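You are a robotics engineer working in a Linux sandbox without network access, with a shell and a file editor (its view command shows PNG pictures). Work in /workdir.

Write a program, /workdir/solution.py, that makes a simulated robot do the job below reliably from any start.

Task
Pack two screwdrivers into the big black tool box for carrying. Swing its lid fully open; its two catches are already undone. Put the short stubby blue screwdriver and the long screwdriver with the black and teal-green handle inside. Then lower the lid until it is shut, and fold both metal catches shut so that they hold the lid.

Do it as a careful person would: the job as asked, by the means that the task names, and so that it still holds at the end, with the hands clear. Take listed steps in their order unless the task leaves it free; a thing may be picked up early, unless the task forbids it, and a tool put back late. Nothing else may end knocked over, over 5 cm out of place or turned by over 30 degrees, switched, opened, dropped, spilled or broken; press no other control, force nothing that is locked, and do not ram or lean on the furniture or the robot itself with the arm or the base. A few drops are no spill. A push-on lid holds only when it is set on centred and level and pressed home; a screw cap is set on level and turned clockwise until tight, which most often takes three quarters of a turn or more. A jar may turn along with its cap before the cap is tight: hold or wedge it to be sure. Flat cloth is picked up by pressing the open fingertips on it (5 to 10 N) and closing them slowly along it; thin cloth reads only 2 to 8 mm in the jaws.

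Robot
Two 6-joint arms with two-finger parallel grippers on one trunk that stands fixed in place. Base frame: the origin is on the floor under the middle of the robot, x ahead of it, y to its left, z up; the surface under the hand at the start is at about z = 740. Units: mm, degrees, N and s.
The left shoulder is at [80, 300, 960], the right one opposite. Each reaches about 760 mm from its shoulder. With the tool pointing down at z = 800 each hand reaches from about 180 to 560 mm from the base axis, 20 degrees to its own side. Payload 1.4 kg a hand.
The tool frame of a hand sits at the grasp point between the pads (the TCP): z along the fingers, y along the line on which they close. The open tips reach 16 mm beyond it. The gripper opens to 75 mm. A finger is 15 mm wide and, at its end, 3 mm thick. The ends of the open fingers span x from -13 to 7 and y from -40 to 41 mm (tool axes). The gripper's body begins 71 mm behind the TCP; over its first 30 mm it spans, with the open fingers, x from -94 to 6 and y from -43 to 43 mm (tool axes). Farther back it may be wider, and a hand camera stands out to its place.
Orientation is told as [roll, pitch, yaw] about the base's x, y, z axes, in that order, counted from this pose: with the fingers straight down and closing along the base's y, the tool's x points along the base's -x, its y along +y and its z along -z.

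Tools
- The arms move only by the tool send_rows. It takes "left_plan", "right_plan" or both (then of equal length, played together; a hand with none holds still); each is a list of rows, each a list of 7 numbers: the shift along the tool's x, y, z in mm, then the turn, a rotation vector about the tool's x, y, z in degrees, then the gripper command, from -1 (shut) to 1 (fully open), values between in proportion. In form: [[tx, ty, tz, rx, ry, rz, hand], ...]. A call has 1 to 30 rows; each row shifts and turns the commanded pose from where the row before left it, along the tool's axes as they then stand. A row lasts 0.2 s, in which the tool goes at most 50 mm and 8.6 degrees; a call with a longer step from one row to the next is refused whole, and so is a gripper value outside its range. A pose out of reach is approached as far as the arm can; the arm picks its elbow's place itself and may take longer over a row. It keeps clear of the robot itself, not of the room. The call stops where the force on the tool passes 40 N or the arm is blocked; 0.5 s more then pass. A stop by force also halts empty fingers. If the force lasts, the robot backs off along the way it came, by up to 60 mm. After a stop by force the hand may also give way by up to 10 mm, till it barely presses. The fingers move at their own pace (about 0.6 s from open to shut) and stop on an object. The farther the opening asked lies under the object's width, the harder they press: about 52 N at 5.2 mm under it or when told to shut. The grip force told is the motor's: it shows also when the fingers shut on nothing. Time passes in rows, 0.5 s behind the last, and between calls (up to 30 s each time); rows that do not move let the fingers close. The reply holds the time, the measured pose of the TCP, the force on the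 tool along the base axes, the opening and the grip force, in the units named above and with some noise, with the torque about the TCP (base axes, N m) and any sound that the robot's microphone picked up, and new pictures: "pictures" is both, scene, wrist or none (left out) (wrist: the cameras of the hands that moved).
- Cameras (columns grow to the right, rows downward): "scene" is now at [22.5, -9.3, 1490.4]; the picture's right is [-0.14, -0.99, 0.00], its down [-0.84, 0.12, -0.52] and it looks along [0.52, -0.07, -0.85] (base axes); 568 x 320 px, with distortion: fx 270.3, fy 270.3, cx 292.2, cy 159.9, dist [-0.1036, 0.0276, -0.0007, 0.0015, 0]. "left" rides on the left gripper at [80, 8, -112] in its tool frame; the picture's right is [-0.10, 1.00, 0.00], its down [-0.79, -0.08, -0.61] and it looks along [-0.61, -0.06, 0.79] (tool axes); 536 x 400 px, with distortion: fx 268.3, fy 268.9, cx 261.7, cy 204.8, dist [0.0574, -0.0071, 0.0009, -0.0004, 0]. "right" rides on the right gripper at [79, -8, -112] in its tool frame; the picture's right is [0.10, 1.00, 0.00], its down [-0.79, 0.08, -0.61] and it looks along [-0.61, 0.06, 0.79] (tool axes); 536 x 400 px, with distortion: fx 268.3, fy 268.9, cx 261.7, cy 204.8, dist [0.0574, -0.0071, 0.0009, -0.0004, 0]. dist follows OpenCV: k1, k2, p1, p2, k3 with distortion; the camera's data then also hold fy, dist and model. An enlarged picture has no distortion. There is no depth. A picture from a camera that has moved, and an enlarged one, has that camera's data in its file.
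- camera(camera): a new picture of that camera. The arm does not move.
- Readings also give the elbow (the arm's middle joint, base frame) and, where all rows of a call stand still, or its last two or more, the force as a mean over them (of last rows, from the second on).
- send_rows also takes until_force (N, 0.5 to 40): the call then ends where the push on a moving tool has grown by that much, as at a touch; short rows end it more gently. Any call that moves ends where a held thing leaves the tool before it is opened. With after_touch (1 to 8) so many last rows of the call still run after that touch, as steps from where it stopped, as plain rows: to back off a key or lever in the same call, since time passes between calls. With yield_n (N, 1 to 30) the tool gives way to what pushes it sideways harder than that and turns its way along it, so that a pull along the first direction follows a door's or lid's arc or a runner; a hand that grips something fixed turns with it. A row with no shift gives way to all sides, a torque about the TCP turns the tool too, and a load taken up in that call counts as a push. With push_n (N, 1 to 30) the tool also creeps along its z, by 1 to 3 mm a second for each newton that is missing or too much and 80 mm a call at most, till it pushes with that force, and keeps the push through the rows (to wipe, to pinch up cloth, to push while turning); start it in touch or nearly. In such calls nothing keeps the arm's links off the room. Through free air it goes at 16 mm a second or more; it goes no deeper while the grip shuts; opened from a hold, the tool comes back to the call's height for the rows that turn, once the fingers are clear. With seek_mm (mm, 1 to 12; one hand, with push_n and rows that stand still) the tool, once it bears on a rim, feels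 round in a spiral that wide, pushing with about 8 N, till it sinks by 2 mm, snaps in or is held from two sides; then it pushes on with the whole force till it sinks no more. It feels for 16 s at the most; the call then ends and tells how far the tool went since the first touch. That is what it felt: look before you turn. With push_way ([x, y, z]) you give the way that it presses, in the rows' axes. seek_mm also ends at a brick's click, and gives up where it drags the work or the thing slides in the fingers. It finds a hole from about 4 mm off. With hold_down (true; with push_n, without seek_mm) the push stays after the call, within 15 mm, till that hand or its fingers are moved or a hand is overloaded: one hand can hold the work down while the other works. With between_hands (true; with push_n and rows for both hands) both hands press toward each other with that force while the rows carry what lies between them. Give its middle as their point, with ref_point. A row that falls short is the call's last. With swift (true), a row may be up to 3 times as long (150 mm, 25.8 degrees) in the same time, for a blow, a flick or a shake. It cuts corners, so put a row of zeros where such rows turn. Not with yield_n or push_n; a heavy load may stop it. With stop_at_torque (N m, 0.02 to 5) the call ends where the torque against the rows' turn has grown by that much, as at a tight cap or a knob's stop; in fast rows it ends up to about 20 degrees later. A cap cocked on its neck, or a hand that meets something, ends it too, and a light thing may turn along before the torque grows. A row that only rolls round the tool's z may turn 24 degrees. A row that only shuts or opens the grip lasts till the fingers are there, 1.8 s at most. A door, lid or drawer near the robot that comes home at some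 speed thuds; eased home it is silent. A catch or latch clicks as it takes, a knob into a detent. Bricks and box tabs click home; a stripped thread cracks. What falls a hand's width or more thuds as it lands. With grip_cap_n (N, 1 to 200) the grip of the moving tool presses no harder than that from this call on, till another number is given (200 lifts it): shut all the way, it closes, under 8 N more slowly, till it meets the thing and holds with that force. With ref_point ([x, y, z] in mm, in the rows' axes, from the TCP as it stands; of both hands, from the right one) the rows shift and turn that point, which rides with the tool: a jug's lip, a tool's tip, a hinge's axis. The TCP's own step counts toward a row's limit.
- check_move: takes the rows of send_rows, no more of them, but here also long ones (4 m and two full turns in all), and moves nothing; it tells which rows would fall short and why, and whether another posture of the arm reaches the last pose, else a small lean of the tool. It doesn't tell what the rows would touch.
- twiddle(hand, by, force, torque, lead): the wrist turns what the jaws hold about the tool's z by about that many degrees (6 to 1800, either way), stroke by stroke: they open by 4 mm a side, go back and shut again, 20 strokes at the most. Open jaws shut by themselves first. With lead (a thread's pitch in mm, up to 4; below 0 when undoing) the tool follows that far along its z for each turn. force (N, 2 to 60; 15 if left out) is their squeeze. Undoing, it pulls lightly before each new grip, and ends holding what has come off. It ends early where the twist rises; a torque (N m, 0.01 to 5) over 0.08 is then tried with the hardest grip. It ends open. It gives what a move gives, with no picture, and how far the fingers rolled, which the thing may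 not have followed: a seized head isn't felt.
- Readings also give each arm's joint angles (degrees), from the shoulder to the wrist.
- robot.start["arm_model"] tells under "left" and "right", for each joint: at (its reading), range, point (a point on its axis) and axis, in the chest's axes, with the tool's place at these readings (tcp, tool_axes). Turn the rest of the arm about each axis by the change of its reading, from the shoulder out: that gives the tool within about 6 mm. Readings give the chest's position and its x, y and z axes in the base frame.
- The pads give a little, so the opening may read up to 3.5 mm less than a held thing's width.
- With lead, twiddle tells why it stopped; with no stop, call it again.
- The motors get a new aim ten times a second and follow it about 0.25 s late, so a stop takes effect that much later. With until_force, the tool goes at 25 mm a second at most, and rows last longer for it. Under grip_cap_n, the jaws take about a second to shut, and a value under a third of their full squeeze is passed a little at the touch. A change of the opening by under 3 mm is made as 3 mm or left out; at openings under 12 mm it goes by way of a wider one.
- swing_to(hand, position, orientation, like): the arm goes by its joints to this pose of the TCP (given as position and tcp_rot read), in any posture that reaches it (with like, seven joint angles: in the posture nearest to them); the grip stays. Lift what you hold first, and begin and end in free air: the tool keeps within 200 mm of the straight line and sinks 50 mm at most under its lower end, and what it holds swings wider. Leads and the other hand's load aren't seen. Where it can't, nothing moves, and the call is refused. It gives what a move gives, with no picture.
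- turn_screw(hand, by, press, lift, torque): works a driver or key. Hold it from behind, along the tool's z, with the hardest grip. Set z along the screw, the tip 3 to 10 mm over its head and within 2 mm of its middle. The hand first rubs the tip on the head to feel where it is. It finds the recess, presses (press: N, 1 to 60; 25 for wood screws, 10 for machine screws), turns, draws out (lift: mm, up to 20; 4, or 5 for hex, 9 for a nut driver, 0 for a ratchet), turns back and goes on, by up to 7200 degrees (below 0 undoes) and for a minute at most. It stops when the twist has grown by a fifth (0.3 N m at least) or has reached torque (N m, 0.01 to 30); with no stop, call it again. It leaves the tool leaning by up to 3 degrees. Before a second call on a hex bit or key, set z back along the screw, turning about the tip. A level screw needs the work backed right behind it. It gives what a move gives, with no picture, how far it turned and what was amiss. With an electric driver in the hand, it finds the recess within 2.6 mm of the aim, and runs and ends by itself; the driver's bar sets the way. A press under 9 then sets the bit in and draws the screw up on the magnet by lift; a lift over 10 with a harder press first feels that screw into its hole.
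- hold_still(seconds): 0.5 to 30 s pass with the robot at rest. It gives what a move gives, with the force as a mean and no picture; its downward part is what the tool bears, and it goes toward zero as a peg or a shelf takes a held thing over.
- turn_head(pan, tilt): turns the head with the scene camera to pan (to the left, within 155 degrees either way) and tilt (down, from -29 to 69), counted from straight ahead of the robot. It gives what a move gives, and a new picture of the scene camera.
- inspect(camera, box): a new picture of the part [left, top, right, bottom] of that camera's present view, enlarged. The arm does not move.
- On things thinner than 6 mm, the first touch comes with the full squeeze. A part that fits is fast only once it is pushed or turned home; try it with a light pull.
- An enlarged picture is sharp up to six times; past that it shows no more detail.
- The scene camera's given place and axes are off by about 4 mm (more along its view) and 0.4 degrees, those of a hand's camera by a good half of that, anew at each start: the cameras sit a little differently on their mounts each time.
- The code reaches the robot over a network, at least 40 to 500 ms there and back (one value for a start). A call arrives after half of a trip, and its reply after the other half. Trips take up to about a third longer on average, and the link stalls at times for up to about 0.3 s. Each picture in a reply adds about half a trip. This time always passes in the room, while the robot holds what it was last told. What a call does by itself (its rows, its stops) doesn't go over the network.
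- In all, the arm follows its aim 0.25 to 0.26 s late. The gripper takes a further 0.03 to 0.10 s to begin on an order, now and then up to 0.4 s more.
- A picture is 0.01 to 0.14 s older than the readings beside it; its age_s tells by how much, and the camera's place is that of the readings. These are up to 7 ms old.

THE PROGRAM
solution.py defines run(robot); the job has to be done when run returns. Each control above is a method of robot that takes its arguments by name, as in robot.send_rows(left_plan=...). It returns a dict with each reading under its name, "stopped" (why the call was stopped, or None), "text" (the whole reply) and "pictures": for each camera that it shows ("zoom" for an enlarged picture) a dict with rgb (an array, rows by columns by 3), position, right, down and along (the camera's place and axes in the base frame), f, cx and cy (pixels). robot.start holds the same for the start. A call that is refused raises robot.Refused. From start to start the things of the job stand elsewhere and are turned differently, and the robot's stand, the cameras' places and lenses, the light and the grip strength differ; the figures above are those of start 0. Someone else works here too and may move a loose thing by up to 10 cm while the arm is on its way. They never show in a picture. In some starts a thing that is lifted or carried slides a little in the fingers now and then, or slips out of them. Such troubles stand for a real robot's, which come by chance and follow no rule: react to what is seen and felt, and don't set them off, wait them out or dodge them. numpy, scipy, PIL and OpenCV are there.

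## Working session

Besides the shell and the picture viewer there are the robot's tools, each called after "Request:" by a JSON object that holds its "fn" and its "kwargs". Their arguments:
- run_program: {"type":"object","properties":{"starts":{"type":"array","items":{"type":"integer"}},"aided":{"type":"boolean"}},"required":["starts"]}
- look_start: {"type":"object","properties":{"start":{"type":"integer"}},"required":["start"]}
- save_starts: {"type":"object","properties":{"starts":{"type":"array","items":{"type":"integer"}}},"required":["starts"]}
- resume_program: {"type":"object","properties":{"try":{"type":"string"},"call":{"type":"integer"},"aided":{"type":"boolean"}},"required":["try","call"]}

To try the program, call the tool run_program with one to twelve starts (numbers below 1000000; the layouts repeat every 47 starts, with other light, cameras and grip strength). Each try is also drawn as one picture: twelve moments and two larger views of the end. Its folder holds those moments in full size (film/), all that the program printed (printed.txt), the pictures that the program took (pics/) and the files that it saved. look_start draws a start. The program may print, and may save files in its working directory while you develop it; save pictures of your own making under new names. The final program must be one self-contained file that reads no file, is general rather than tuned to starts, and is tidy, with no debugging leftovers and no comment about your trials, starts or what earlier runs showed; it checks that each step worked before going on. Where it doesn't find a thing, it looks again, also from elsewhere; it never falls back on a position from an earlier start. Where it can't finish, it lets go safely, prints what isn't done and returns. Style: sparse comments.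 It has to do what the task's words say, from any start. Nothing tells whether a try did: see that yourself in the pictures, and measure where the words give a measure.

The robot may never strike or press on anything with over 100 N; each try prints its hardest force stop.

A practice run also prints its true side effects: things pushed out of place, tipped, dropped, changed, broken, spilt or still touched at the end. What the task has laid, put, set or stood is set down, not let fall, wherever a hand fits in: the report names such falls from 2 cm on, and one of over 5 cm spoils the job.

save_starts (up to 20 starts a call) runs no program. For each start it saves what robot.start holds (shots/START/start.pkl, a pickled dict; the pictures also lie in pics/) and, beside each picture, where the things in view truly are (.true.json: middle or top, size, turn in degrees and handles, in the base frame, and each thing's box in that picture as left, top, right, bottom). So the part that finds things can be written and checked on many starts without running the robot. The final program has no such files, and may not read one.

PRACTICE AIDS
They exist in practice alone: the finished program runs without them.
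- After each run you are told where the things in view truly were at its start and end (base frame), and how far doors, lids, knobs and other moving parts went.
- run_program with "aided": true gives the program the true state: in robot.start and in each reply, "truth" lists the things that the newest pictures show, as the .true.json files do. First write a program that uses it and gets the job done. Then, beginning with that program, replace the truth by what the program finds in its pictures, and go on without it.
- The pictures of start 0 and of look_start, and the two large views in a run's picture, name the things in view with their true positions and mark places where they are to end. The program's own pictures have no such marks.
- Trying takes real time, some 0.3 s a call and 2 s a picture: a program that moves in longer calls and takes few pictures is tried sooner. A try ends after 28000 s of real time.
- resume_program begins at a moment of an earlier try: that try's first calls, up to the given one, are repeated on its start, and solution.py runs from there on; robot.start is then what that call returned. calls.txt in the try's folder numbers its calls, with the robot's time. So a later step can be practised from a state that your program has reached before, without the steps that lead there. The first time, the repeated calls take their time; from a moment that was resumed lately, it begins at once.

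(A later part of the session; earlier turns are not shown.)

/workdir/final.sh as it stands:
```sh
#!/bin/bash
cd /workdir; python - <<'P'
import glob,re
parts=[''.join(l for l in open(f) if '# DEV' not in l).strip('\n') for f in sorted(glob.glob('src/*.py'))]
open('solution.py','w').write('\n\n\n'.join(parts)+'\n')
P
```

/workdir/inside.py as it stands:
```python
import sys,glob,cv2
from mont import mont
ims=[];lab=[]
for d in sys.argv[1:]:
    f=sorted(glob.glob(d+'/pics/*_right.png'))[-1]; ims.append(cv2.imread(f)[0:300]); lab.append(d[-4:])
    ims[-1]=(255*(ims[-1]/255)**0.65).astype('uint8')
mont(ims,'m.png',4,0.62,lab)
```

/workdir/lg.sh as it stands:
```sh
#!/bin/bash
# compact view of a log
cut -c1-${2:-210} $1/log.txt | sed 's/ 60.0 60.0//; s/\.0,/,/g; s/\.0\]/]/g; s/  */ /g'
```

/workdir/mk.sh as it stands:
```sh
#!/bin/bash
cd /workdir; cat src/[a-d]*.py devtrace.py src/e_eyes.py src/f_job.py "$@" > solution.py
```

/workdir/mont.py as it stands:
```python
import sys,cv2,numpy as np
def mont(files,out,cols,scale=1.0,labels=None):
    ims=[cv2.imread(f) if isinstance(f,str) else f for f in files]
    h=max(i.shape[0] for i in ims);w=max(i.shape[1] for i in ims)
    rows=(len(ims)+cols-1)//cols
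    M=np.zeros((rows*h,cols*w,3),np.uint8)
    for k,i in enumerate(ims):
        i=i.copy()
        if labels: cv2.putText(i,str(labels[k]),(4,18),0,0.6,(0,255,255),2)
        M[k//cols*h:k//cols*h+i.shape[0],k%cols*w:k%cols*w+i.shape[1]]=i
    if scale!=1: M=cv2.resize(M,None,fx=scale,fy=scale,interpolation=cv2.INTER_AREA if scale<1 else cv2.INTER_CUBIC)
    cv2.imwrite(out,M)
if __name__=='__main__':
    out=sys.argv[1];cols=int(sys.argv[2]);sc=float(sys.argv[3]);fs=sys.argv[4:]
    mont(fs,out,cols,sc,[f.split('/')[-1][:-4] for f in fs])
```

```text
truly, at the start (base frame, mm): tool box lid middle [590.0, 22.0, 896.0], turned to -0.0 degrees (shut 0.0, open 105.0); stubby screwdriver middle [560.0, -190.0, 755.0], turned 90.0 degrees; tool box middle [589.0, 27.0, 801.0], turned 6.0 degrees; screwdriver middle [426.0, -277.0, 756.0], turned 94.0 degrees; tool box left catch middle [493.0, -111.0, 835.0], turned to 60.0 degrees (shut 0.0, open 60.0); tool box right catch middle [711.0, -88.0, 835.0], turned to 60.0 degrees (shut 0.0, open 60.0); washer middle [390.0, -325.0, 741.0], turned 90.0 degrees; washer middle [401.0, -337.0, 741.0], turned 90.0 degrees; dusting brush middle [355.0, 270.0, 748.0], turned -178.0 degrees; washer bag middle [398.0, -360.0, 748.0]; sponge middle [320.0, 370.0, 756.0]; fan lead middle [483.0, -322.0, 742.0]; fan connector middle [452.0, -385.0, 743.0], turned 173.0 degrees; warranty leaflet middle [335.0, -201.0, 740.0], its own corners [[381.0, -263.0, 740.0], [378.0, -138.0, 740.0], [288.0, -140.0, 740.0], [291.0, -265.0, 741.0]], 100% lying open; drive dock middle [556.0, 300.0, 773.0], turned 90.0 degrees; case fan rotor middle [542.0, -357.0, 753.0], turned to -0.0 degrees (shut 0.0, open 360.0)
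truly, at the end (base frame, mm): tool box lid middle [591.0, 19.0, 896.0], turned to -0.0 degrees (shut 0.0, open 105.0); tool box middle [590.0, 24.0, 801.0], turned 6.0 degrees; tool box left catch middle [491.0, -96.0, 854.0], turned to 0.0 degrees (shut 0.0, open 60.0); tool box right catch middle [710.0, -74.0, 854.0], turned to 0.0 degrees (shut 0.0, open 60.0); spray bottle trigger middle [338.0, 491.0, 965.0], turned to -0.0 degrees (shut 0.0, open 20.0); central radiator screw middle [410.0, -458.0, 989.0], turned to 720.0 degrees (shut 720.0, open 0.0); sponge middle [320.0, 370.0, 756.0]; dusting brush middle [355.0, 270.0, 748.0], turned -178.0 degrees; spray bottle middle [325.0, 525.0, 875.0], turned 110.0 degrees; washer middle [390.0, -325.0, 741.0], turned 90.0 degrees; washer bag middle [398.0, -360.0, 748.0]; warranty leaflet middle [335.0, -214.0, 740.0], its own corners [[381.0, -276.0, 740.0], [380.0, -151.0, 741.0], [290.0, -152.0, 740.0], [291.0, -277.0, 740.0]], 100% lying open; front radiator screw middle [522.0, -468.0, 989.0], turned to 720.0 degrees (shut 720.0, open 0.0); fan connector middle [452.0, -385.0, 743.0], turned 173.0 degrees; computer middle [429.0, -586.0, 922.0], turned 85.0 degrees; fan lead middle [483.0, -322.0, 742.0]
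truly, parts that move: tool box lid turns from 0 (shut) to 105 (open) degrees: -0 at the start, -0 to 105 on the way, -0 at the end; tool box left catch turns from 0 (shut) to 60 (open) degrees: 60 at the start, 0 to 60 on the way, 0 at the end; tool box right catch turns from 0 (shut) to 60 (open) degrees: 60 at the start, 0 to 60 on the way, 0 at the end; case fan rotor turns from 0 (shut) to 360 (open) degrees: -0 at the start, -0 to -0 on the way, -0 at the end; speed dial turns from 0 (shut) to 270 (open) degrees: 0 at the start, 0 to 0 on the way, 0 at the end; tester switch turns from -10 (shut) to 10 (open) degrees: -10 at the start, -10 to -10 on the way, -10 at the end; dock switch turns from -10 (shut) to 10 (open) degrees: -10 at the start, -10 to -10 on the way, -10 at the end; spray bottle trigger turns from 0 (shut) to 20 (open) degrees: -0 at the start, -0 to -0 on the way, -0 at the end
Both screwdrivers are in the box, its lid is shut and both catches have clicked.

start 1028: the program ran to its end; ended at 367 s after 125 calls; force stops 0; side effects: none; picture: runs/059_start1028/film.png
truly, at the start (base frame, mm): tool box lid middle [575.0, 46.0, 896.0], turned to -0.0 degrees (shut 0.0, open 105.0); stubby screwdriver middle [610.0, -140.0, 755.0], turned 90.0 degrees; tool box middle [575.0, 51.0, 801.0], turned 1.0 degrees; screwdriver middle [476.0, -227.0, 756.0], turned 94.0 degrees; tool box left catch middle [468.0, -78.0, 835.0], turned to 60.0 degrees (shut 0.0, open 60.0); tool box right catch middle [688.0, -74.0, 835.0], turned to 60.0 degrees (shut 0.0, open 60.0); dusting brush middle [405.0, 320.0, 748.0], turned -178.0 degrees; washer bag middle [448.0, -310.0, 748.0]; washer middle [440.0, -275.0, 741.0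], turned 90.0 degrees; washer middle [451.0, -287.0, 741.0], turned 90.0 degrees; fan connector middle [502.0, -335.0, 743.0], turned 173.0 degrees; sponge middle [370.0, 420.0, 756.0]; fan lead middle [533.0, -272.0, 742.0]; warranty leaflet middle [385.0, -151.0, 740.0], its own corners [[431.0, -213.0, 740.0], [428.0, -88.0, 740.0], [338.0, -90.0, 740.0], [341.0, -215.0, 741.0]], 100% lying open; computer middle [479.0, -536.0, 922.0], turned 85.0 degrees; case fan rotor middle [592.0, -307.0, 753.0], turned to -0.0 degrees (shut 0.0, open 360.0)
truly, at the end (base frame, mm): tool box lid middle [582.0, 48.0, 896.0], turned to -0.0 degrees (shut 0.0, open 105.0); tool box middle [582.0, 53.0, 801.0], turned 1.0 degrees; tool box left catch middle [473.0, -58.0, 854.0], turned to 0.0 degrees (shut 0.0, open 60.0); tool box right catch middle [693.0, -55.0, 854.0], turned to 0.0 degrees (shut 0.0, open 60.0); central radiator screw middle [460.0, -408.0, 989.0], turned to 720.0 degrees (shut 720.0, open 0.0); sponge middle [370.0, 420.0, 756.0]; dusting brush middle [405.0, 320.0, 748.0], turned -178.0 degrees; washer bag middle [448.0, -310.0, 748.0]; warranty leaflet middle [393.0, -154.0, 740.0], its own corners [[440.0, -214.0, 740.0], [435.0, -90.0, 741.0], [345.0, -93.0, 740.0], [350.0, -218.0, 740.0]], 100% lying open; supply switch middle [321.0, -524.0, 800.0], turned to -10.0 degrees (shut -10.0, open 10.0); computer middle [479.0, -536.0, 922.0], turned 85.0 degrees; fan connector middle [502.0, -335.0, 743.0], turned 173.0 degrees; spray bottle middle [375.0, 575.0, 875.0], turned 110.0 degrees; fan lead middle [533.0, -272.0, 742.0]; case fan rotor middle [592.0, -307.0, 753.0], turned to -0.0 degrees (shut 0.0, open 360.0); case fan middle [592.0, -307.0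, 752.0], turned 118.0 degrees
truly, parts that move: tool box lid turns from 0 (shut) to 105 (open) degrees: -0 at the start, -0 to 105 on the way, -0 at the end; tool box left catch turns from 0 (shut) to 60 (open) degrees: 60 at the start, 0 to 60 on the way, 0 at the end; tool box right catch turns from 0 (shut) to 60 (open) degrees: 60 at the start, 0 to 60 on the way, 0 at the end; case fan rotor turns from 0 (shut) to 360 (open) degrees: -0 at the start, -0 to -0 on the way, -0 at the end; central radiator screw turns from 720 (shut) to 0 (open) degrees: 720 at the start, 720 to 720 on the way, 720 at the end; speed dial turns from 0 (shut) to 270 (open) degrees: 0 at the start, 0 to 0 on the way, 0 at the end; tester switch turns from -10 (shut) to 10 (open) degrees: -10 at the start, -10 to -10 on the way, -10 at the end; dock switch turns from -10 (shut) to 10 (open) degrees: -10 at the start, -10 to -10 on the way, -10 at the end
Both screwdrivers are in the box, its lid is shut and both catches have clicked.

start 1029: the program ran to its end; ended at 398 s after 130 calls; force stops 1, the hardest at 40 N; side effects: none; picture: runs/059_start1029/film.png
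truly, at the start (base frame, mm): tool box lid middle [596.0, 60.0, 896.0], turned to -0.0 degrees (shut 0.0, open 105.0); stubby screwdriver middle [610.0, -140.0, 755.0], turned 90.0 degrees; tool box middle [595.0, 55.0, 801.0], turned 171.0 degrees; screwdriver middle [476.0, -227.0, 756.0], turned 94.0 degrees; tool box left catch middle [724.0, 163.0, 835.0], turned to 60.0 degrees (shut 0.0, open 60.0); tool box right catch middle [506.0, 198.0, 835.0], turned to 60.0 degrees (shut 0.0, open 60.0); dusting brush middle [405.0, 320.0, 748.0], turned -178.0 degrees; washer bag middle [448.0, -310.0, 748.0]; washer middle [440.0, -275.0, 741.0], turned 90.0 degrees; washer middle [451.0, -287.0, 741.0], turned 90.0 degrees; sponge middle [370.0, 420.0, 756.0]; fan connector middle [502.0, -335.0, 743.0], turned 173.0 degrees; fan lead middle [533.0, -272.0, 742.0]; warranty leaflet middle [385.0, -151.0, 740.0], its own corners [[431.0, -213.0, 740.0], [428.0, -88.0, 740.0], [338.0, -90.0, 740.0], [341.0, -215.0, 741.0]], 100% lying open; computer middle [479.0, -536.0, 922.0], turned 85.0 degrees; case fan rotor middle [592.0, -307.0, 753.0], turned to -0.0 degrees (shut 0.0, open 360.0)
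truly, at the end (base frame, mm): tool box lid middle [596.0, 56.0, 896.0], turned to -0.0 degrees (shut 0.0, open 105.0); tool box middle [596.0, 52.0, 801.0], turned 171.0 degrees; tool box left catch middle [721.0, 142.0, 854.0], turned to 0.0 degrees (shut 0.0, open 60.0); tool box right catch middle [504.0, 177.0, 854.0], turned to 0.0 degrees (shut 0.0, open 60.0); central radiator screw middle [460.0, -408.0, 989.0], turned to 720.0 degrees (shut 720.0, open 0.0); dusting brush middle [405.0, 320.0, 748.0], turned -178.0 degrees; sponge middle [370.0, 420.0, 756.0]; washer bag middle [448.0, -310.0, 748.0]; warranty leaflet middle [384.0, -163.0, 740.0], its own corners [[431.0, -224.0, 740.0], [427.0, -99.0, 741.0], [338.0, -102.0, 740.0], [341.0, -227.0, 740.0]], 100% lying open; supply switch middle [321.0, -524.0, 800.0], turned to -10.0 degrees (shut -10.0, open 10.0); computer middle [479.0, -536.0, 922.0], turned 85.0 degrees; spray bottle middle [375.0, 575.0, 875.0], turned 110.0 degrees; fan connector middle [502.0, -335.0, 743.0], turned 173.0 degrees; fan lead middle [533.0, -272.0, 742.0]; dock cord middle [524.0, 486.0, 746.0]; case fan rotor middle [592.0, -307.0, 753.0], turned to -0.0 degrees (shut 0.0, open 360.0)
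truly, parts that move: tool box lid turns from 0 (shut) to 105 (open) degrees: -0 at the start, -0 to 105 on the way, -0 at the end; tool box left catch turns from 0 (shut) to 60 (open) degrees: 60 at the start, 0 to 60 on the way, 0 at the end; tool box right catch turns from 0 (shut) to 60 (open) degrees: 60 at the start, -0 to 60 on the way, 0 at the end; case fan rotor turns from 0 (shut) to 360 (open) degrees: -0 at the start, -0 to -0 on the way, -0 at the end; central radiator screw turns from 720 (shut) to 0 (open) degrees: 720 at the start, 720 to 720 on the way, 720 at the end; speed dial turns from 0 (shut) to 270 (open) degrees: 0 at the start, 0 to 0 on the way, 0 at the end; tester switch turns from -10 (shut) to 10 (open) degrees: -10 at the start, -10 to -10 on the way, -10 at the end; spray bottle trigger turns from 0 (shut) to 20 (open) degrees: -0 at the start, -0 to -0 on the way, -0 at the end
Both screwdrivers are in the box, its lid is shut and both catches have clicked.

start 1030: the program ran to its end; ended at 343 s after 127 calls; force stops 1, the hardest at 40 N; side effects: none; picture: runs/059_start1030/film.png
truly, at the start (base frame, mm): tool box lid middle [520.0, 55.0, 896.0], turned to -0.0 degrees (shut 0.0, open 105.0); stubby screwdriver middle [560.0, -140.0, 755.0], turned 90.0 degrees; tool box middle [521.0, 50.0, 801.0], turned -169.0 degrees; screwdriver middle [426.0, -227.0, 756.0], turned 94.0 degrees; tool box left catch middle [604.0, 196.0, 835.0], turned to 60.0 degrees (shut 0.0, open 60.0); tool box right catch middle [388.0, 153.0, 835.0], turned to 60.0 degrees (shut 0.0, open 60.0); washer bag middle [398.0, -310.0, 748.0]; washer middle [401.0, -287.0, 741.0], turned 90.0 degrees; washer middle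 [390.0, -275.0, 741.0], turned 90.0 degrees; dusting brush middle [355.0, 320.0, 748.0], turned -178.0 degrees; fan connector middle [452.0, -335.0, 743.0], turned 173.0 degrees; fan lead middle [483.0, -272.0, 742.0]; sponge middle [320.0, 420.0, 756.0]; case fan rotor middle [542.0, -307.0, 753.0], turned to -0.0 degrees (shut 0.0, open 360.0); case fan middle [542.0, -307.0, 752.0], turned 118.0 degrees; drive dock middle [556.0, 350.0, 773.0], turned 90.0 degrees
truly, at the end (base frame, mm): tool box lid middle [524.0, 56.0, 896.0], turned to -0.0 degrees (shut 0.0, open 105.0); tool box middle [525.0, 51.0, 801.0], turned -168.0 degrees; tool box left catch middle [611.0, 180.0, 854.0], turned to 0.0 degrees (shut 0.0, open 60.0); tool box right catch middle [395.0, 135.0, 854.0], turned to 0.0 degrees (shut 0.0, open 60.0); central radiator screw middle [410.0, -408.0, 989.0], turned to 720.0 degrees (shut 720.0, open 0.0); dusting brush middle [355.0, 320.0, 748.0], turned -178.0 degrees; spray bottle trigger middle [338.0, 541.0, 965.0], turned to -0.0 degrees (shut 0.0, open 20.0); sponge middle [320.0, 420.0, 756.0]; washer bag middle [398.0, -310.0, 748.0]; computer middle [429.0, -536.0, 922.0], turned 85.0 degrees; fan connector middle [452.0, -335.0, 743.0], turned 173.0 degrees; warranty leaflet middle [344.0, -163.0, 740.0], its own corners [[392.0, -224.0, 740.0], [387.0, -99.0, 741.0], [297.0, -102.0, 740.0], [302.0, -227.0, 740.0]], 100% lying open; supply switch middle [271.0, -524.0, 800.0], turned to -10.0 degrees (shut -10.0, open 10.0); fan lead middle [483.0, -272.0, 742.0]; memory module middle [421.0, -553.0, 869.0], turned 85.0 degrees; spray bottle middle [325.0, 575.0, 875.0], turned 110.0 degrees
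truly, parts that move: tool box lid turns from 0 (shut) to 105 (open) degrees: -0 at the start, -0 to 105 on the way, -0 at the end; tool box left catch turns from 0 (shut) to 60 (open) degrees: 60 at the start, -0 to 60 on the way, 0 at the end; tool box right catch turns from 0 (shut) to 60 (open) degrees: 60 at the start, 0 to 60 on the way, 0 at the end; case fan rotor turns from 0 (shut) to 360 (open) degrees: -0 at the start, -0 to -0 on the way, -0 at the end; central radiator screw turns from 720 (shut) to 0 (open) degrees: 720 at the start, 720 to 720 on the way, 720 at the end; speed dial turns from 0 (shut) to 270 (open) degrees: 0 at the start, 0 to 0 on the way, 0 at the end; dock switch turns from -10 (shut) to 10 (open) degrees: -10 at the start, -10 to -10 on the way, -10 at the end; tester switch turns from -10 (shut) to 10 (open) degrees: -10 at the start, -10 to -10 on the way, -10 at the end
Both screwdrivers are in the box, its lid is shut and both catches have clicked.

start 1031: the program ran to its end; ended at 361 s after 127 calls; force stops 1, the hardest at 40 N; side effects: none; picture: runs/059_start1031/film.png
truly, at the start (base frame, mm): tool box lid middle [586.0, 53.0, 896.0], turned to -0.0 degrees (shut 0.0, open 105.0); stubby screwdriver middle [610.0, -140.0, 755.0], turned 90.0 degrees; tool box middle [587.0, 58.0, 801.0], turned -9.0 degrees; screwdriver middle [476.0, -227.0, 756.0], turned 94.0 degrees; tool box left catch middle [458.0, -50.0, 835.0], turned to 60.0 degrees (shut 0.0, open 60.0); tool box right catch middle [676.0, -85.0, 835.0], turned to 60.0 degrees (shut 0.0, open 60.0); dusting brush middle [405.0, 320.0, 748.0], turned -178.0 degrees; washer bag middle [448.0, -310.0, 748.0]; washer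 middle [440.0, -275.0, 741.0], turned 90.0 degrees; washer middle [451.0, -287.0, 741.0], turned 90.0 degrees; fan connector middle [502.0, -335.0, 743.0], turned 173.0 degrees; sponge middle [370.0, 420.0, 756.0]; fan lead middle [533.0, -272.0, 742.0]; warranty leaflet middle [385.0, -151.0, 740.0], its own corners [[431.0, -213.0, 740.0], [428.0, -88.0, 740.0], [338.0, -90.0, 740.0], [341.0, -215.0, 741.0]], 100% lying open; computer middle [479.0, -536.0, 922.0], turned 85.0 degrees; case fan rotor middle [592.0, -307.0, 753.0], turned to -0.0 degrees (shut 0.0, open 360.0)
truly, at the end (base frame, mm): tool box lid middle [588.0, 53.0, 896.0], turned to -0.0 degrees (shut 0.0, open 105.0); tool box middle [589.0, 58.0, 801.0], turned -9.0 degrees; tool box left catch middle [463.0, -32.0, 854.0], turned to 0.0 degrees (shut 0.0, open 60.0); tool box right catch middle [681.0, -67.0, 854.0], turned to 0.0 degrees (shut 0.0, open 60.0); central radiator screw middle [460.0, -408.0, 989.0], turned to 720.0 degrees (shut 720.0, open 0.0); sponge middle [370.0, 420.0, 756.0]; dusting brush middle [405.0, 320.0, 748.0], turned -178.0 degrees; washer middle [440.0, -275.0, 741.0], turned 90.0 degrees; washer bag middle [448.0, -310.0, 748.0]; warranty leaflet middle [385.0, -163.0, 740.0], its own corners [[431.0, -225.0, 740.0], [429.0, -100.0, 741.0], [339.0, -101.0, 740.0], [341.0, -226.0, 740.0]], 100% lying open; supply switch middle [321.0, -524.0, 800.0], turned to -10.0 degrees (shut -10.0, open 10.0); spray bottle middle [375.0, 575.0, 875.0], turned 110.0 degrees; computer middle [479.0, -536.0, 922.0], turned 85.0 degrees; fan connector middle [502.0, -335.0, 743.0], turned 173.0 degrees; fan lead middle [533.0, -272.0, 742.0]; case fan rotor middle [592.0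, -307.0, 753.0], turned to -0.0 degrees (shut 0.0, open 360.0)
truly, parts that move: tool box lid turns from 0 (shut) to 105 (open) degrees: -0 at the start, -0 to 105 on the way, -0 at the end; tool box left catch turns from 0 (shut) to 60 (open) degrees: 60 at the start, 0 to 60 on the way, 0 at the end; tool box right catch turns from 0 (shut) to 60 (open) degrees: 60 at the start, 0 to 60 on the way, 0 at the end; case fan rotor turns from 0 (shut) to 360 (open) degrees: -0 at the start, -0 to -0 on the way, -0 at the end; central radiator screw turns from 720 (shut) to 0 (open) degrees: 720 at the start, 720 to 720 on the way, 720 at the end; speed dial turns from 0 (shut) to 270 (open) degrees: 0 at the start, 0 to 0 on the way, 0 at the end; tester switch turns from -10 (shut) to 10 (open) degrees: -10 at the start, -10 to -10 on the way, -10 at the end; supply switch turns from -10 (shut) to 10 (open) degrees: -10 at the start, -10 to -10 on the way, -10 at the end
Both screwdrivers are in the box, its lid is shut and both catches have clicked.

start 1032: the program ran to its end; ended at 783 s after 260 calls; force stops 0; side effects: none; picture: runs/059_start1032/film.png
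truly, at the start (base frame, mm): tool box lid middle [600.0, 107.0, 896.0], turned to -0.0 degrees (shut 0.0, open 105.0); stubby screwdriver middle [610.0, -90.0, 755.0], turned 90.0 degrees; tool box middle [599.0, 112.0, 801.0], turned 11.0 degrees; screwdriver middle [476.0, -177.0, 756.0], turned 94.0 degrees; tool box left catch middle [515.0, -33.0, 835.0], turned to 60.0 degrees (shut 0.0, open 60.0); tool box right catch middle [731.0, 8.0, 835.0], turned to 60.0 degrees (shut 0.0, open 60.0); fan connector middle [502.0, -285.0, 743.0], turned 173.0 degrees; washer bag middle [448.0, -260.0, 748.0]; dusting brush middle [405.0, 370.0, 748.0], turned -178.0 degrees; washer middle [451.0, -237.0, 741.0], turned 90.0 degrees; fan lead middle [533.0, -222.0, 742.0]; case fan rotor middle [592.0, -257.0, 753.0], turned to -0.0 degrees (shut 0.0, open 360.0); case fan middle [592.0, -257.0, 752.0], turned 118.0 degrees; washer middle [440.0, -225.0, 741.0], turned 90.0 degrees; computer middle [479.0, -486.0, 922.0], turned 85.0 degrees; sponge middle [370.0, 470.0, 756.0]
truly, at the end (base frame, mm): tool box lid middle [588.0, 104.0, 896.0], turned to -0.0 degrees (shut 0.0, open 105.0); tool box middle [587.0, 109.0, 801.0], turned 7.0 degrees; tool box left catch middle [492.0, -14.0, 854.0], turned to 0.0 degrees (shut 0.0, open 60.0); tool box right catch middle [710.0, 15.0, 854.0], turned to 0.0 degrees (shut 0.0, open 60.0); central radiator screw middle [460.0, -358.0, 989.0], turned to 720.0 degrees (shut 720.0, open 0.0); warranty leaflet middle [383.0, -135.0, 740.0], its own corners [[432.0, -194.0, 740.0], [423.0, -69.0, 741.0], [333.0, -76.0, 740.0], [343.0, -201.0, 740.0]], 100% lying open; washer bag middle [448.0, -260.0, 749.0]; washer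 middle [440.0, -225.0, 741.0], turned 90.0 degrees; dusting brush middle [405.0, 370.0, 748.0], turned -178.0 degrees; sponge middle [370.0, 470.0, 756.0]; supply switch middle [321.0, -474.0, 800.0], turned to -10.0 degrees (shut -10.0, open 10.0); computer middle [479.0, -486.0, 922.0], turned 85.0 degrees; fan connector middle [497.0, -300.0, 743.0], turned 177.0 degrees; fan lead middle [525.0, -235.0, 742.0]; spray bottle middle [375.0, 625.0, 875.0], turned 110.0 degrees; case fan rotor middle [588.0, -267.0, 753.0], turned to 0.2 degrees (shut 0.0, open 360.0)
truly, parts that move: tool box lid turns from 0 (shut) to 105 (open) degrees: -0 at the start, -0 to 105 on the way, -0 at the end; tool box left catch turns from 0 (shut) to 60 (open) degrees: 60 at the start, 0 to 60 on the way, 0 at the end; tool box right catch turns from 0 (shut) to 60 (open) degrees: 60 at the start, 0 to 60 on the way, 0 at the end; case fan rotor turns from 0 (shut) to 360 (open) degrees: -0 at the start, -0.4 to 0.2 on the way, 0.2 at the end; central radiator screw turns from 720 (shut) to 0 (open) degrees: 720 at the start, 720 to 720 on the way, 720 at the end; dock switch turns from -10 (shut) to 10 (open) degrees: -10 at the start, -10 to -10 on the way, -10 at the end; speed dial turns from 0 (shut) to 270 (open) degrees: 0 at the start, 0 to 0 on the way, 0 at the end; tester switch turns from -10 (shut) to 10 (open) degrees: -10 at the start, -10 to -10 on the way, -10 at the end
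Hitch: the right hand lost its hold.
Hitch: the right hand lost its hold.
Hitch: the catch does not click.
Hitch: the catch does not click.
Both screwdrivers are in the box, its lid is shut and both catches have clicked.

start 1038: the program ran to its end; ended at 696 s after 259 calls; force stops 0; side effects: none; picture: runs/059_start1038/film.png
truly, at the start (base frame, mm): tool box lid middle [631.0, 45.0, 896.0], turned to -0.0 degrees (shut 0.0, open 105.0); stubby screwdriver middle [660.0, -140.0, 755.0], turned 90.0 degrees; tool box middle [631.0, 40.0, 801.0], turned 174.0 degrees; screwdriver middle [526.0, -227.0, 756.0], turned 94.0 degrees; tool box left catch middle [753.0, 155.0, 835.0], turned to 60.0 degrees (shut 0.0, open 60.0); tool box right catch middle [534.0, 177.0, 835.0], turned to 60.0 degrees (shut 0.0, open 60.0); dusting brush middle [455.0, 320.0, 748.0], turned -178.0 degrees; washer bag middle [498.0, -310.0, 748.0]; washer middle [490.0, -275.0, 741.0], turned 90.0 degrees; sponge middle [420.0, 420.0, 756.0]; washer middle [501.0, -287.0, 741.0], turned 90.0 degrees; warranty leaflet middle [435.0, -151.0, 740.0], its own corners [[481.0, -213.0, 740.0], [478.0, -88.0, 740.0], [388.0, -90.0, 740.0], [391.0, -215.0, 741.0]], 100% lying open; fan connector middle [552.0, -335.0, 743.0], turned 173.0 degrees; fan lead middle [583.0, -272.0, 742.0]; computer middle [529.0, -536.0, 922.0], turned 85.0 degrees; case fan rotor middle [642.0, -307.0, 753.0], turned to -0.0 degrees (shut 0.0, open 360.0)
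truly, at the end (base frame, mm): tool box lid middle [625.0, 43.0, 896.0], turned to -0.0 degrees (shut 0.0, open 105.0); tool box middle [625.0, 38.0, 801.0], turned 175.0 degrees; tool box left catch middle [744.0, 136.0, 854.0], turned to 0.0 degrees (shut 0.0, open 60.0); tool box right catch middle [525.0, 156.0, 854.0], turned to 0.0 degrees (shut 0.0, open 60.0); central radiator screw middle [510.0, -408.0, 989.0], turned to 720.0 degrees (shut 720.0, open 0.0); sponge middle [420.0, 420.0, 756.0]; dusting brush middle [455.0, 320.0, 748.0], turned -178.0 degrees; washer bag middle [498.0, -310.0, 748.0]; warranty leaflet middle [454.0, -159.0, 740.0], its own corners [[499.0, -221.0, 740.0], [499.0, -96.0, 741.0], [409.0, -96.0, 740.0], [409.0, -221.0, 740.0]], 100% lying open; supply switch middle [371.0, -524.0, 800.0], turned to -10.0 degrees (shut -10.0, open 10.0); spray bottle middle [425.0, 575.0, 875.0], turned 110.0 degrees; computer middle [529.0, -536.0, 922.0], turned 85.0 degrees; fan connector middle [552.0, -335.0, 743.0], turned 173.0 degrees; fan lead middle [583.0, -272.0, 742.0]; dock cord middle [574.0, 487.0, 746.0]; case fan rotor middle [642.0, -307.0, 753.0], turned to -0.0 degrees (shut 0.0, open 360.0)
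truly, parts that move: tool box lid turns from 0 (shut) to 105 (open) degrees: -0 at the start, -0 to 105 on the way, -0 at the end; tool box left catch turns from 0 (shut) to 60 (open) degrees: 60 at the start, 0 to 60 on the way, 0 at the end; tool box right catch turns from 0 (shut) to 60 (open) degrees: 60 at the start, 0 to 60 on the way, 0 at the end; case fan rotor turns from 0 (shut) to 360 (open) degrees: -0 at the start, -0 to -0 on the way, -0 at the end; supply switch turns from -10 (shut) to 10 (open) degrees: -10 at the start, -10 to -10 on the way, -10 at the end; speed dial turns from 0 (shut) to 270 (open) degrees: 0 at the start, 0 to 0 on the way, 0 at the end; tester switch turns from -10 (shut) to 10 (open) degrees: -10 at the start, -10 to -10 on the way, -10 at the end; central radiator screw turns from 720 (shut) to 0 (open) degrees: 720 at the start, 720 to 720 on the way, 720 at the end
Hitch: the stubby screwdriver has been moved.
Hitch: the stubby screwdriver is not in the hand.
Both screwdrivers are in the box, its lid is shut and both catches have clicked.

start 1108: the program ran to its end; ended at 441 s after 151 calls; force stops 0; side effects: none; picture: runs/059_start1108/film.png
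truly, at the start (base frame, mm): tool box lid middle [595.0, 72.0, 896.0], turned to -0.0 degrees (shut 0.0, open 105.0); stubby screwdriver middle [610.0, -90.0, 755.0], turned 90.0 degrees; tool box middle [595.0, 67.0, 801.0], turned -179.0 degrees; screwdriver middle [476.0, -177.0, 756.0], turned 94.0 degrees; tool box left catch middle [702.0, 196.0, 835.0], turned to 60.0 degrees (shut 0.0, open 60.0); tool box right catch middle [482.0, 191.0, 835.0], turned to 60.0 degrees (shut 0.0, open 60.0); fan connector middle [502.0, -285.0, 743.0], turned 173.0 degrees; washer bag middle [448.0, -260.0, 748.0]; dusting brush middle [405.0, 370.0, 748.0], turned -178.0 degrees; washer middle [451.0, -237.0, 741.0], turned 90.0 degrees; fan lead middle [533.0, -222.0, 742.0]; case fan rotor middle [592.0, -257.0, 753.0], turned to -0.0 degrees (shut 0.0, open 360.0); case fan middle [592.0, -257.0, 752.0], turned 118.0 degrees; washer middle [440.0, -225.0, 741.0], turned 90.0 degrees; computer middle [479.0, -486.0, 922.0], turned 85.0 degrees; sponge middle [370.0, 470.0, 756.0]
truly, at the end (base frame, mm): tool box lid middle [596.0, 74.0, 896.0], turned to -0.0 degrees (shut 0.0, open 105.0); tool box middle [596.0, 69.0, 801.0], turned -179.0 degrees; tool box left catch middle [703.0, 181.0, 854.0], turned to 0.0 degrees (shut 0.0, open 60.0); tool box right catch middle [483.0, 176.0, 854.0], turned to 0.0 degrees (shut 0.0, open 60.0); central radiator screw middle [460.0, -358.0, 989.0], turned to 720.0 degrees (shut 720.0, open 0.0); dusting brush middle [405.0, 370.0, 748.0], turned -178.0 degrees; sponge middle [370.0, 470.0, 756.0]; washer bag middle [448.0, -260.0, 748.0]; washer middle [440.0, -225.0, 741.0], turned 90.0 degrees; warranty leaflet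 middle [386.0, -111.0, 740.0], its own corners [[434.0, -171.0, 740.0], [428.0, -46.0, 741.0], [338.0, -51.0, 740.0], [344.0, -176.0, 740.0]], 100% lying open; supply switch middle [321.0, -474.0, 800.0], turned to -10.0 degrees (shut -10.0, open 10.0); computer middle [479.0, -486.0, 922.0], turned 85.0 degrees; fan connector middle [502.0, -285.0, 743.0], turned 173.0 degrees; memory module middle [471.0, -503.0, 869.0], turned 85.0 degrees; fan lead middle [533.0, -222.0, 742.0]; spray bottle middle [375.0, 625.0, 875.0], turned 110.0 degrees
truly, parts that move: tool box lid turns from 0 (shut) to 105 (open) degrees: -0 at the start, -0 to 105 on the way, -0 at the end; tool box left catch turns from 0 (shut) to 60 (open) degrees: 60 at the start, 0 to 60 on the way, 0 at the end; tool box right catch turns from 0 (shut) to 60 (open) degrees: 60 at the start, 0 to 60 on the way, 0 at the end; case fan rotor turns from 0 (shut) to 360 (open) degrees: -0 at the start, -0 to -0 on the way, -0 at the end; central radiator screw turns from 720 (shut) to 0 (open) degrees: 720 at the start, 720 to 720 on the way, 720 at the end; speed dial turns from 0 (shut) to 270 (open) degrees: 0 at the start, 0 to 0 on the way, 0 at the end; tester switch turns from -10 (shut) to 10 (open) degrees: -10 at the start, -10 to -10 on the way, -10 at the end; supply switch turns from -10 (shut) to 10 (open) degrees: -10 at the start, -10 to -10 on the way, -10 at the end
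Both screwdrivers are in the box, its lid is shut and both catches have clicked.

start 1116: the program ran to its end; ended at 459 s after 150 calls; force stops 0; side effects: none; picture: runs/059_start1116/film.png
truly, at the start (base frame, mm): tool box lid middle [586.0, 71.0, 896.0], turned to -0.0 degrees (shut 0.0, open 105.0); stubby screwdriver middle [610.0, -90.0, 755.0], turned 90.0 degrees; tool box middle [586.0, 66.0, 801.0], turned -179.0 degrees; screwdriver middle [476.0, -177.0, 756.0], turned 94.0 degrees; tool box left catch middle [695.0, 194.0, 835.0], turned to 60.0 degrees (shut 0.0, open 60.0); tool box right catch middle [475.0, 192.0, 835.0], turned to 60.0 degrees (shut 0.0, open 60.0); fan connector middle [502.0, -285.0, 743.0], turned 173.0 degrees; washer bag middle [448.0, -260.0, 748.0]; washer middle [451.0, -237.0, 741.0], turned 90.0 degrees; dusting brush middle [405.0, 370.0, 748.0], turned -178.0 degrees; fan lead middle [533.0, -222.0, 742.0]; case fan rotor middle [592.0, -257.0, 753.0], turned to -0.0 degrees (shut 0.0, open 360.0); case fan middle [592.0, -257.0, 752.0], turned 118.0 degrees; washer middle [440.0, -225.0, 741.0], turned 90.0 degrees; computer middle [479.0, -486.0, 922.0], turned 85.0 degrees; sponge middle [370.0, 470.0, 756.0]
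truly, at the end (base frame, mm): tool box lid middle [586.0, 70.0, 896.0], turned to -0.0 degrees (shut 0.0, open 105.0); tool box middle [586.0, 65.0, 801.0], turned -180.0 degrees; tool box left catch middle [696.0, 175.0, 854.0], turned to 0.0 degrees (shut 0.0, open 60.0); tool box right catch middle [476.0, 174.0, 854.0], turned to 0.0 degrees (shut 0.0, open 60.0); dusting brush middle [405.0, 370.0, 748.0], turned -178.0 degrees; sponge middle [370.0, 470.0, 756.0]; washer bag middle [448.0, -260.0, 748.0]; washer middle [440.0, -225.0, 741.0], turned 90.0 degrees; warranty leaflet middle [385.0, -112.0, 740.0], its own corners [[433.0, -172.0, 740.0], [427.0, -48.0, 741.0], [337.0, -52.0, 740.0], [343.0, -177.0, 740.0]], 100% lying open; supply switch middle [321.0, -474.0, 800.0], turned to -10.0 degrees (shut -10.0, open 10.0); computer middle [479.0, -486.0, 922.0], turned 85.0 degrees; fan connector middle [502.0, -285.0, 743.0], turned 173.0 degrees; spray bottle middle [375.0, 625.0, 875.0], turned 110.0 degrees; memory module middle [471.0, -503.0, 869.0], turned 85.0 degrees; fan lead middle [533.0, -222.0, 742.0]; drive dock middle [606.0, 400.0, 773.0], turned 90.0 degrees
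truly, parts that move: tool box lid turns from 0 (shut) to 105 (open) degrees: -0 at the start, -0 to 105 on the way, -0 at the end; tool box left catch turns from 0 (shut) to 60 (open) degrees: 60 at the start, 0 to 60 on the way, 0 at the end; tool box right catch turns from 0 (shut) to 60 (open) degrees: 60 at the start, 0 to 60 on the way, 0 at the end; case fan rotor turns from 0 (shut) to 360 (open) degrees: -0 at the start, -0 to -0 on the way, -0 at the end; central radiator screw turns from 720 (shut) to 0 (open) degrees: 720 at the start, 720 to 720 on the way, 720 at the end; speed dial turns from 0 (shut) to 270 (open) degrees: 0 at the start, 0 to 0 on the way, 0 at the end; tester switch turns from -10 (shut) to 10 (open) degrees: -10 at the start, -10 to -10 on the way, -10 at the end; supply switch turns from -10 (shut) to 10 (open) degrees: -10 at the start, -10 to -10 on the way, -10 at the end
Both screwdrivers are in the box, its lid is shut and both catches have clicked.
```

```bash
cd /workdir; grep -nE "DEV|\blog\(|truth|open\(|pickle" solution.py; cmp solution.py runs/059_start1024/solution.py && echo "same as the tried file"; python3 inside.py runs/059*; python3 - <<'EOF'
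import glob,cv2
from mont import mont
ims=[];lab=[]
for s in (1038,1032):
    for f in sorted(glob.glob(f'runs/059_start{s}/pics/*_right.png'))[2:]:
        ims.append((255*(cv2.imread(f)[0:300]/255)**0.7).astype('uint8')); lab.append(f'{s} '+f.split('/')[-1][:3])
mont(ims,'m2.png',4,0.62,lab)
EOF
```

```text
781:    return np.log(np.maximum(2 * rgb[..., 0] - rgb[..., 2], rgb[..., 1]) + 12)
786:    logs = np.log(rgb + 10)
913:        step = np.tanh(np.linalg.norm(np.log((outer + 12) / (inner + 12)), axis=1) / 0.4)
936:    logs = np.log(view.smooth(width / 3, driver.origin) + 12)
same as the tried file
```

View /workdir/m.png

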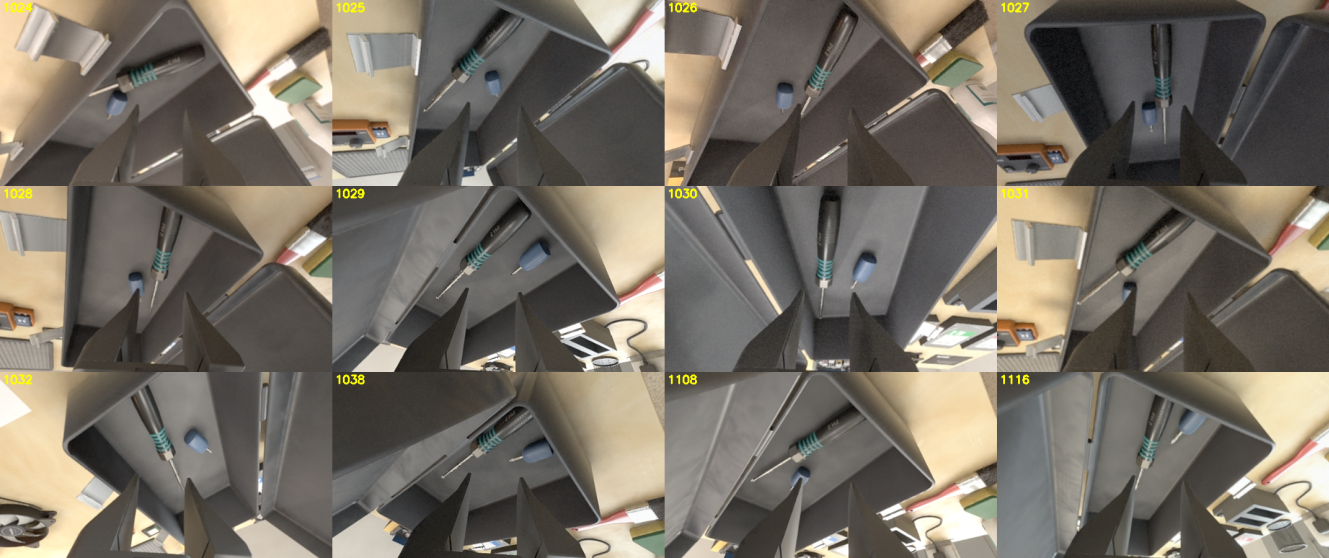

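View /workdir/m2.png

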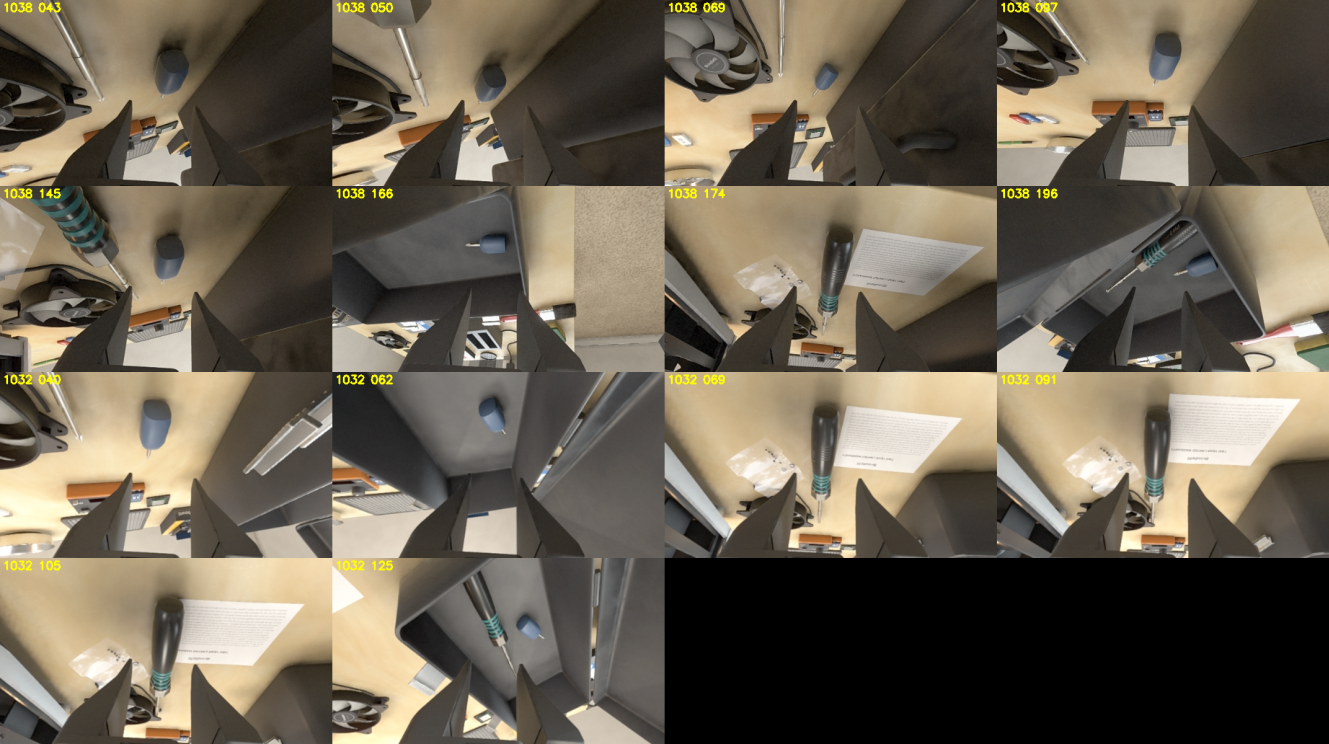

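```bash
cd /workdir; ./mk.sh
```

```text
(no output)
```

Request:
{"fn": "run_program", "kwargs": {"starts": [1032], "aided": true}}

```text
start 1032: the program ran to its end; ended at 746 s after 285 calls; force stops 0; side effects: none; picture: runs/060_start1032/film.png
truly, at the start (base frame, mm): tool box lid middle [600.0, 107.0, 896.0], turned to -0.0 degrees (shut 0.0, open 105.0); stubby screwdriver middle [610.0, -90.0, 755.0], turned 90.0 degrees; tool box middle [599.0, 112.0, 801.0], turned 11.0 degrees; screwdriver middle [476.0, -177.0, 756.0], turned 94.0 degrees; tool box left catch middle [515.0, -33.0, 835.0], turned to 60.0 degrees (shut 0.0, open 60.0); tool box right catch middle [731.0, 8.0, 835.0], turned to 60.0 degrees (shut 0.0, open 60.0); fan connector middle [502.0, -285.0, 743.0], turned 173.0 degrees; washer bag middle [448.0, -260.0, 748.0]; dusting brush middle [405.0, 370.0, 748.0], turned -178.0 degrees; washer middle [451.0, -237.0, 741.0], turned 90.0 degrees; fan lead middle [533.0, -222.0, 742.0]; case fan rotor middle [592.0, -257.0, 753.0], turned to -0.0 degrees (shut 0.0, open 360.0); case fan middle [592.0, -257.0, 752.0], turned 118.0 degrees; washer middle [440.0, -225.0, 741.0], turned 90.0 degrees; computer middle [479.0, -486.0, 922.0], turned 85.0 degrees; sponge middle [370.0, 470.0, 756.0]
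truly, at the end (base frame, mm): tool box lid middle [592.0, 105.0, 896.0], turned to -0.0 degrees (shut 0.0, open 105.0); tool box middle [591.0, 110.0, 801.0], turned 5.0 degrees; tool box left catch middle [492.0, -9.0, 854.0], turned to 0.0 degrees (shut 0.0, open 60.0); tool box right catch middle [711.0, 11.0, 854.0], turned to 0.0 degrees (shut 0.0, open 60.0); central radiator screw middle [460.0, -358.0, 989.0], turned to 720.0 degrees (shut 720.0, open 0.0); warranty leaflet middle [387.0, -124.0, 740.0], its own corners [[434.0, -184.0, 740.0], [429.0, -60.0, 741.0], [339.0, -63.0, 740.0], [344.0, -188.0, 740.0]], 100% lying open; washer bag middle [448.0, -260.0, 748.0]; dusting brush middle [405.0, 370.0, 748.0], turned -178.0 degrees; sponge middle [370.0, 470.0, 756.0]; supply switch middle [321.0, -474.0, 800.0], turned to -10.0 degrees (shut -10.0, open 10.0); computer middle [479.0, -486.0, 922.0], turned 85.0 degrees; fan connector middle [502.0, -285.0, 743.0], turned 173.0 degrees; fan lead middle [533.0, -222.0, 742.0]; case fan rotor middle [592.0, -257.0, 753.0], turned to -0.0 degrees (shut 0.0, open 360.0); case fan middle [592.0, -257.0, 752.0], turned 118.0 degrees; spray bottle middle [375.0, 625.0, 875.0], turned 110.0 degrees
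truly, parts that move: tool box lid turns from 0 (shut) to 105 (open) degrees: -0 at the start, -0 to 105 on the way, -0 at the end; tool box left catch turns from 0 (shut) to 60 (open) degrees: 60 at the start, 0 to 60 on the way, 0 at the end; tool box right catch turns from 0 (shut) to 60 (open) degrees: 60 at the start, 0 to 60 on the way, 0 at the end; case fan rotor turns from 0 (shut) to 360 (open) degrees: -0 at the start, -0 to -0 on the way, -0 at the end; central radiator screw turns from 720 (shut) to 0 (open) degrees: 720 at the start, 720 to 720 on the way, 720 at the end; dock switch turns from -10 (shut) to 10 (open) degrees: -10 at the start, -10 to -10 on the way, -10 at the end; speed dial turns from 0 (shut) to 270 (open) degrees: 0 at the start, 0 to 0 on the way, 0 at the end; tester switch turns from -10 (shut) to 10 (open) degrees: -10 at the start, -10 to -10 on the way, -10 at the end
Hitch: the right hand lost its hold.
Hitch: the catch does not click.
Hitch: the catch does not click.
Both screwdrivers are in the box, its lid is shut and both catches have clicked.
```

```bash
cd /workdir; ./final.sh; cmp solution.py final_v2.py && echo restored; ./lg.sh runs/060_start1032 175 | grep -vE "^ fit|^ seen" | sed 's/box \[[^]]*\] [-0-9.]* //' | awk '/^pick long/{n++} /^put /{if(n)exit} n>=1 && c++<44' | grep -E "scre\[|^[a-zA-Z]"
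```

```text
restored
pick long screwdriver 0.0 18 -36.0 [0.1 0. 0.5]
 r t163.2 p[ 360 -188 821] lag[-1 -2 -2] F[3 2 0] w54.4 105.0 scre[ 476 -177 756]94/89 
sighted [ 408.5 -186.2 733.8] 6 ERR [ 2.4 -4.3 -22.2] 1.8
 r t166.5 p[ 364 -193 759] lag[1 0 4] F[0 1 2] w54.4 105.0 scre[ 476 -177 756]94/89 
 r t167.6 p[ 368 -190 761] lag[-7 -5 -6] F[ 0 0 -2] w54.4 105.0 scre[ 476 -177 756]94/89 
 r t169.7 p[ 370 -191 744] lag[-4 -1 15] F[-9 -1 15] w54.4 105.0 scre[ 476 -177 756]94/89 
 r t171.0 p[ 370 -191 744] lag[0 0 0] F[0 1 1] w54.4 105.0 scre[ 476 -177 756]94/89 
 r t173.0 p[ 371 -190 744] lag[1 1 1] F[0 1 1] w29.6 105.0 scre[ 476 -176 756]95/89 
grasp miss [-1.7 -0.1 8.7]
 r t175.1 p[ 361 -191 799] lag[ -1 -2 -15] F[0 0 0] w0.0 105.0 scre[ 468 -179 756]93/90 stopped in row 6 (right hand): the held thing lef
TROUBLE the right hand lost its hold
located long screwdriver [ 410.2 -188.5 733.8] 4 ERR [ 12.1 -5.9 -22.2] 0.8
pick long screwdriver 0.0 18 -36.0 [0.1 0. 0.5]
 r t203.2 p[ 361 -192 799] lag[0 0 0] F[1 1 0] w54.1 105.0 scre[ 468 -179 756]93/90 
 r t204.6 p[ 360 -192 799] lag[1 0 2] F[-2 -1 1] w54.1 105.0 scre[ 468 -179 756]93/90 
sighted [ 400.8 -186.5 731.6] 5 ERR [ 2.7 -3.8 -24.4] 2.3
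 r t207.3 p[ 356 -192 757] lag[ 2 -1 4] F[0 0 1] w54.1 105.0 scre[ 468 -179 756]93/90 
 r t208.4 p[ 359 -191 757] lag[-2 -1 1] F[-3 -2 1] w54.1 105.0 scre[ 468 -179 756]93/90 
 r t210.5 p[ 363 -191 743] lag[-3 -2 17] F[-9 -2 18] w54.1 105.0 scre[ 468 -179 756]93/90 
 r t211.9 p[ 363 -190 744] lag[0 0 1] F[0 0 2] w54.1 105.0 scre[ 468 -179 756]93/90 
 r t213.8 p[ 364 -190 744] lag[1 1 1] F[2 0 1] w29.6 105.0 scre[ 468 -179 756]93/89 
grasp miss [-1.1 0.3 10.8]
 r t215.9 p[ 346 -192 805] lag[-8 -3 -7] F[ 0 0 -4] w29.6 105.0 scre[ 450 -182 814]93/91 
```

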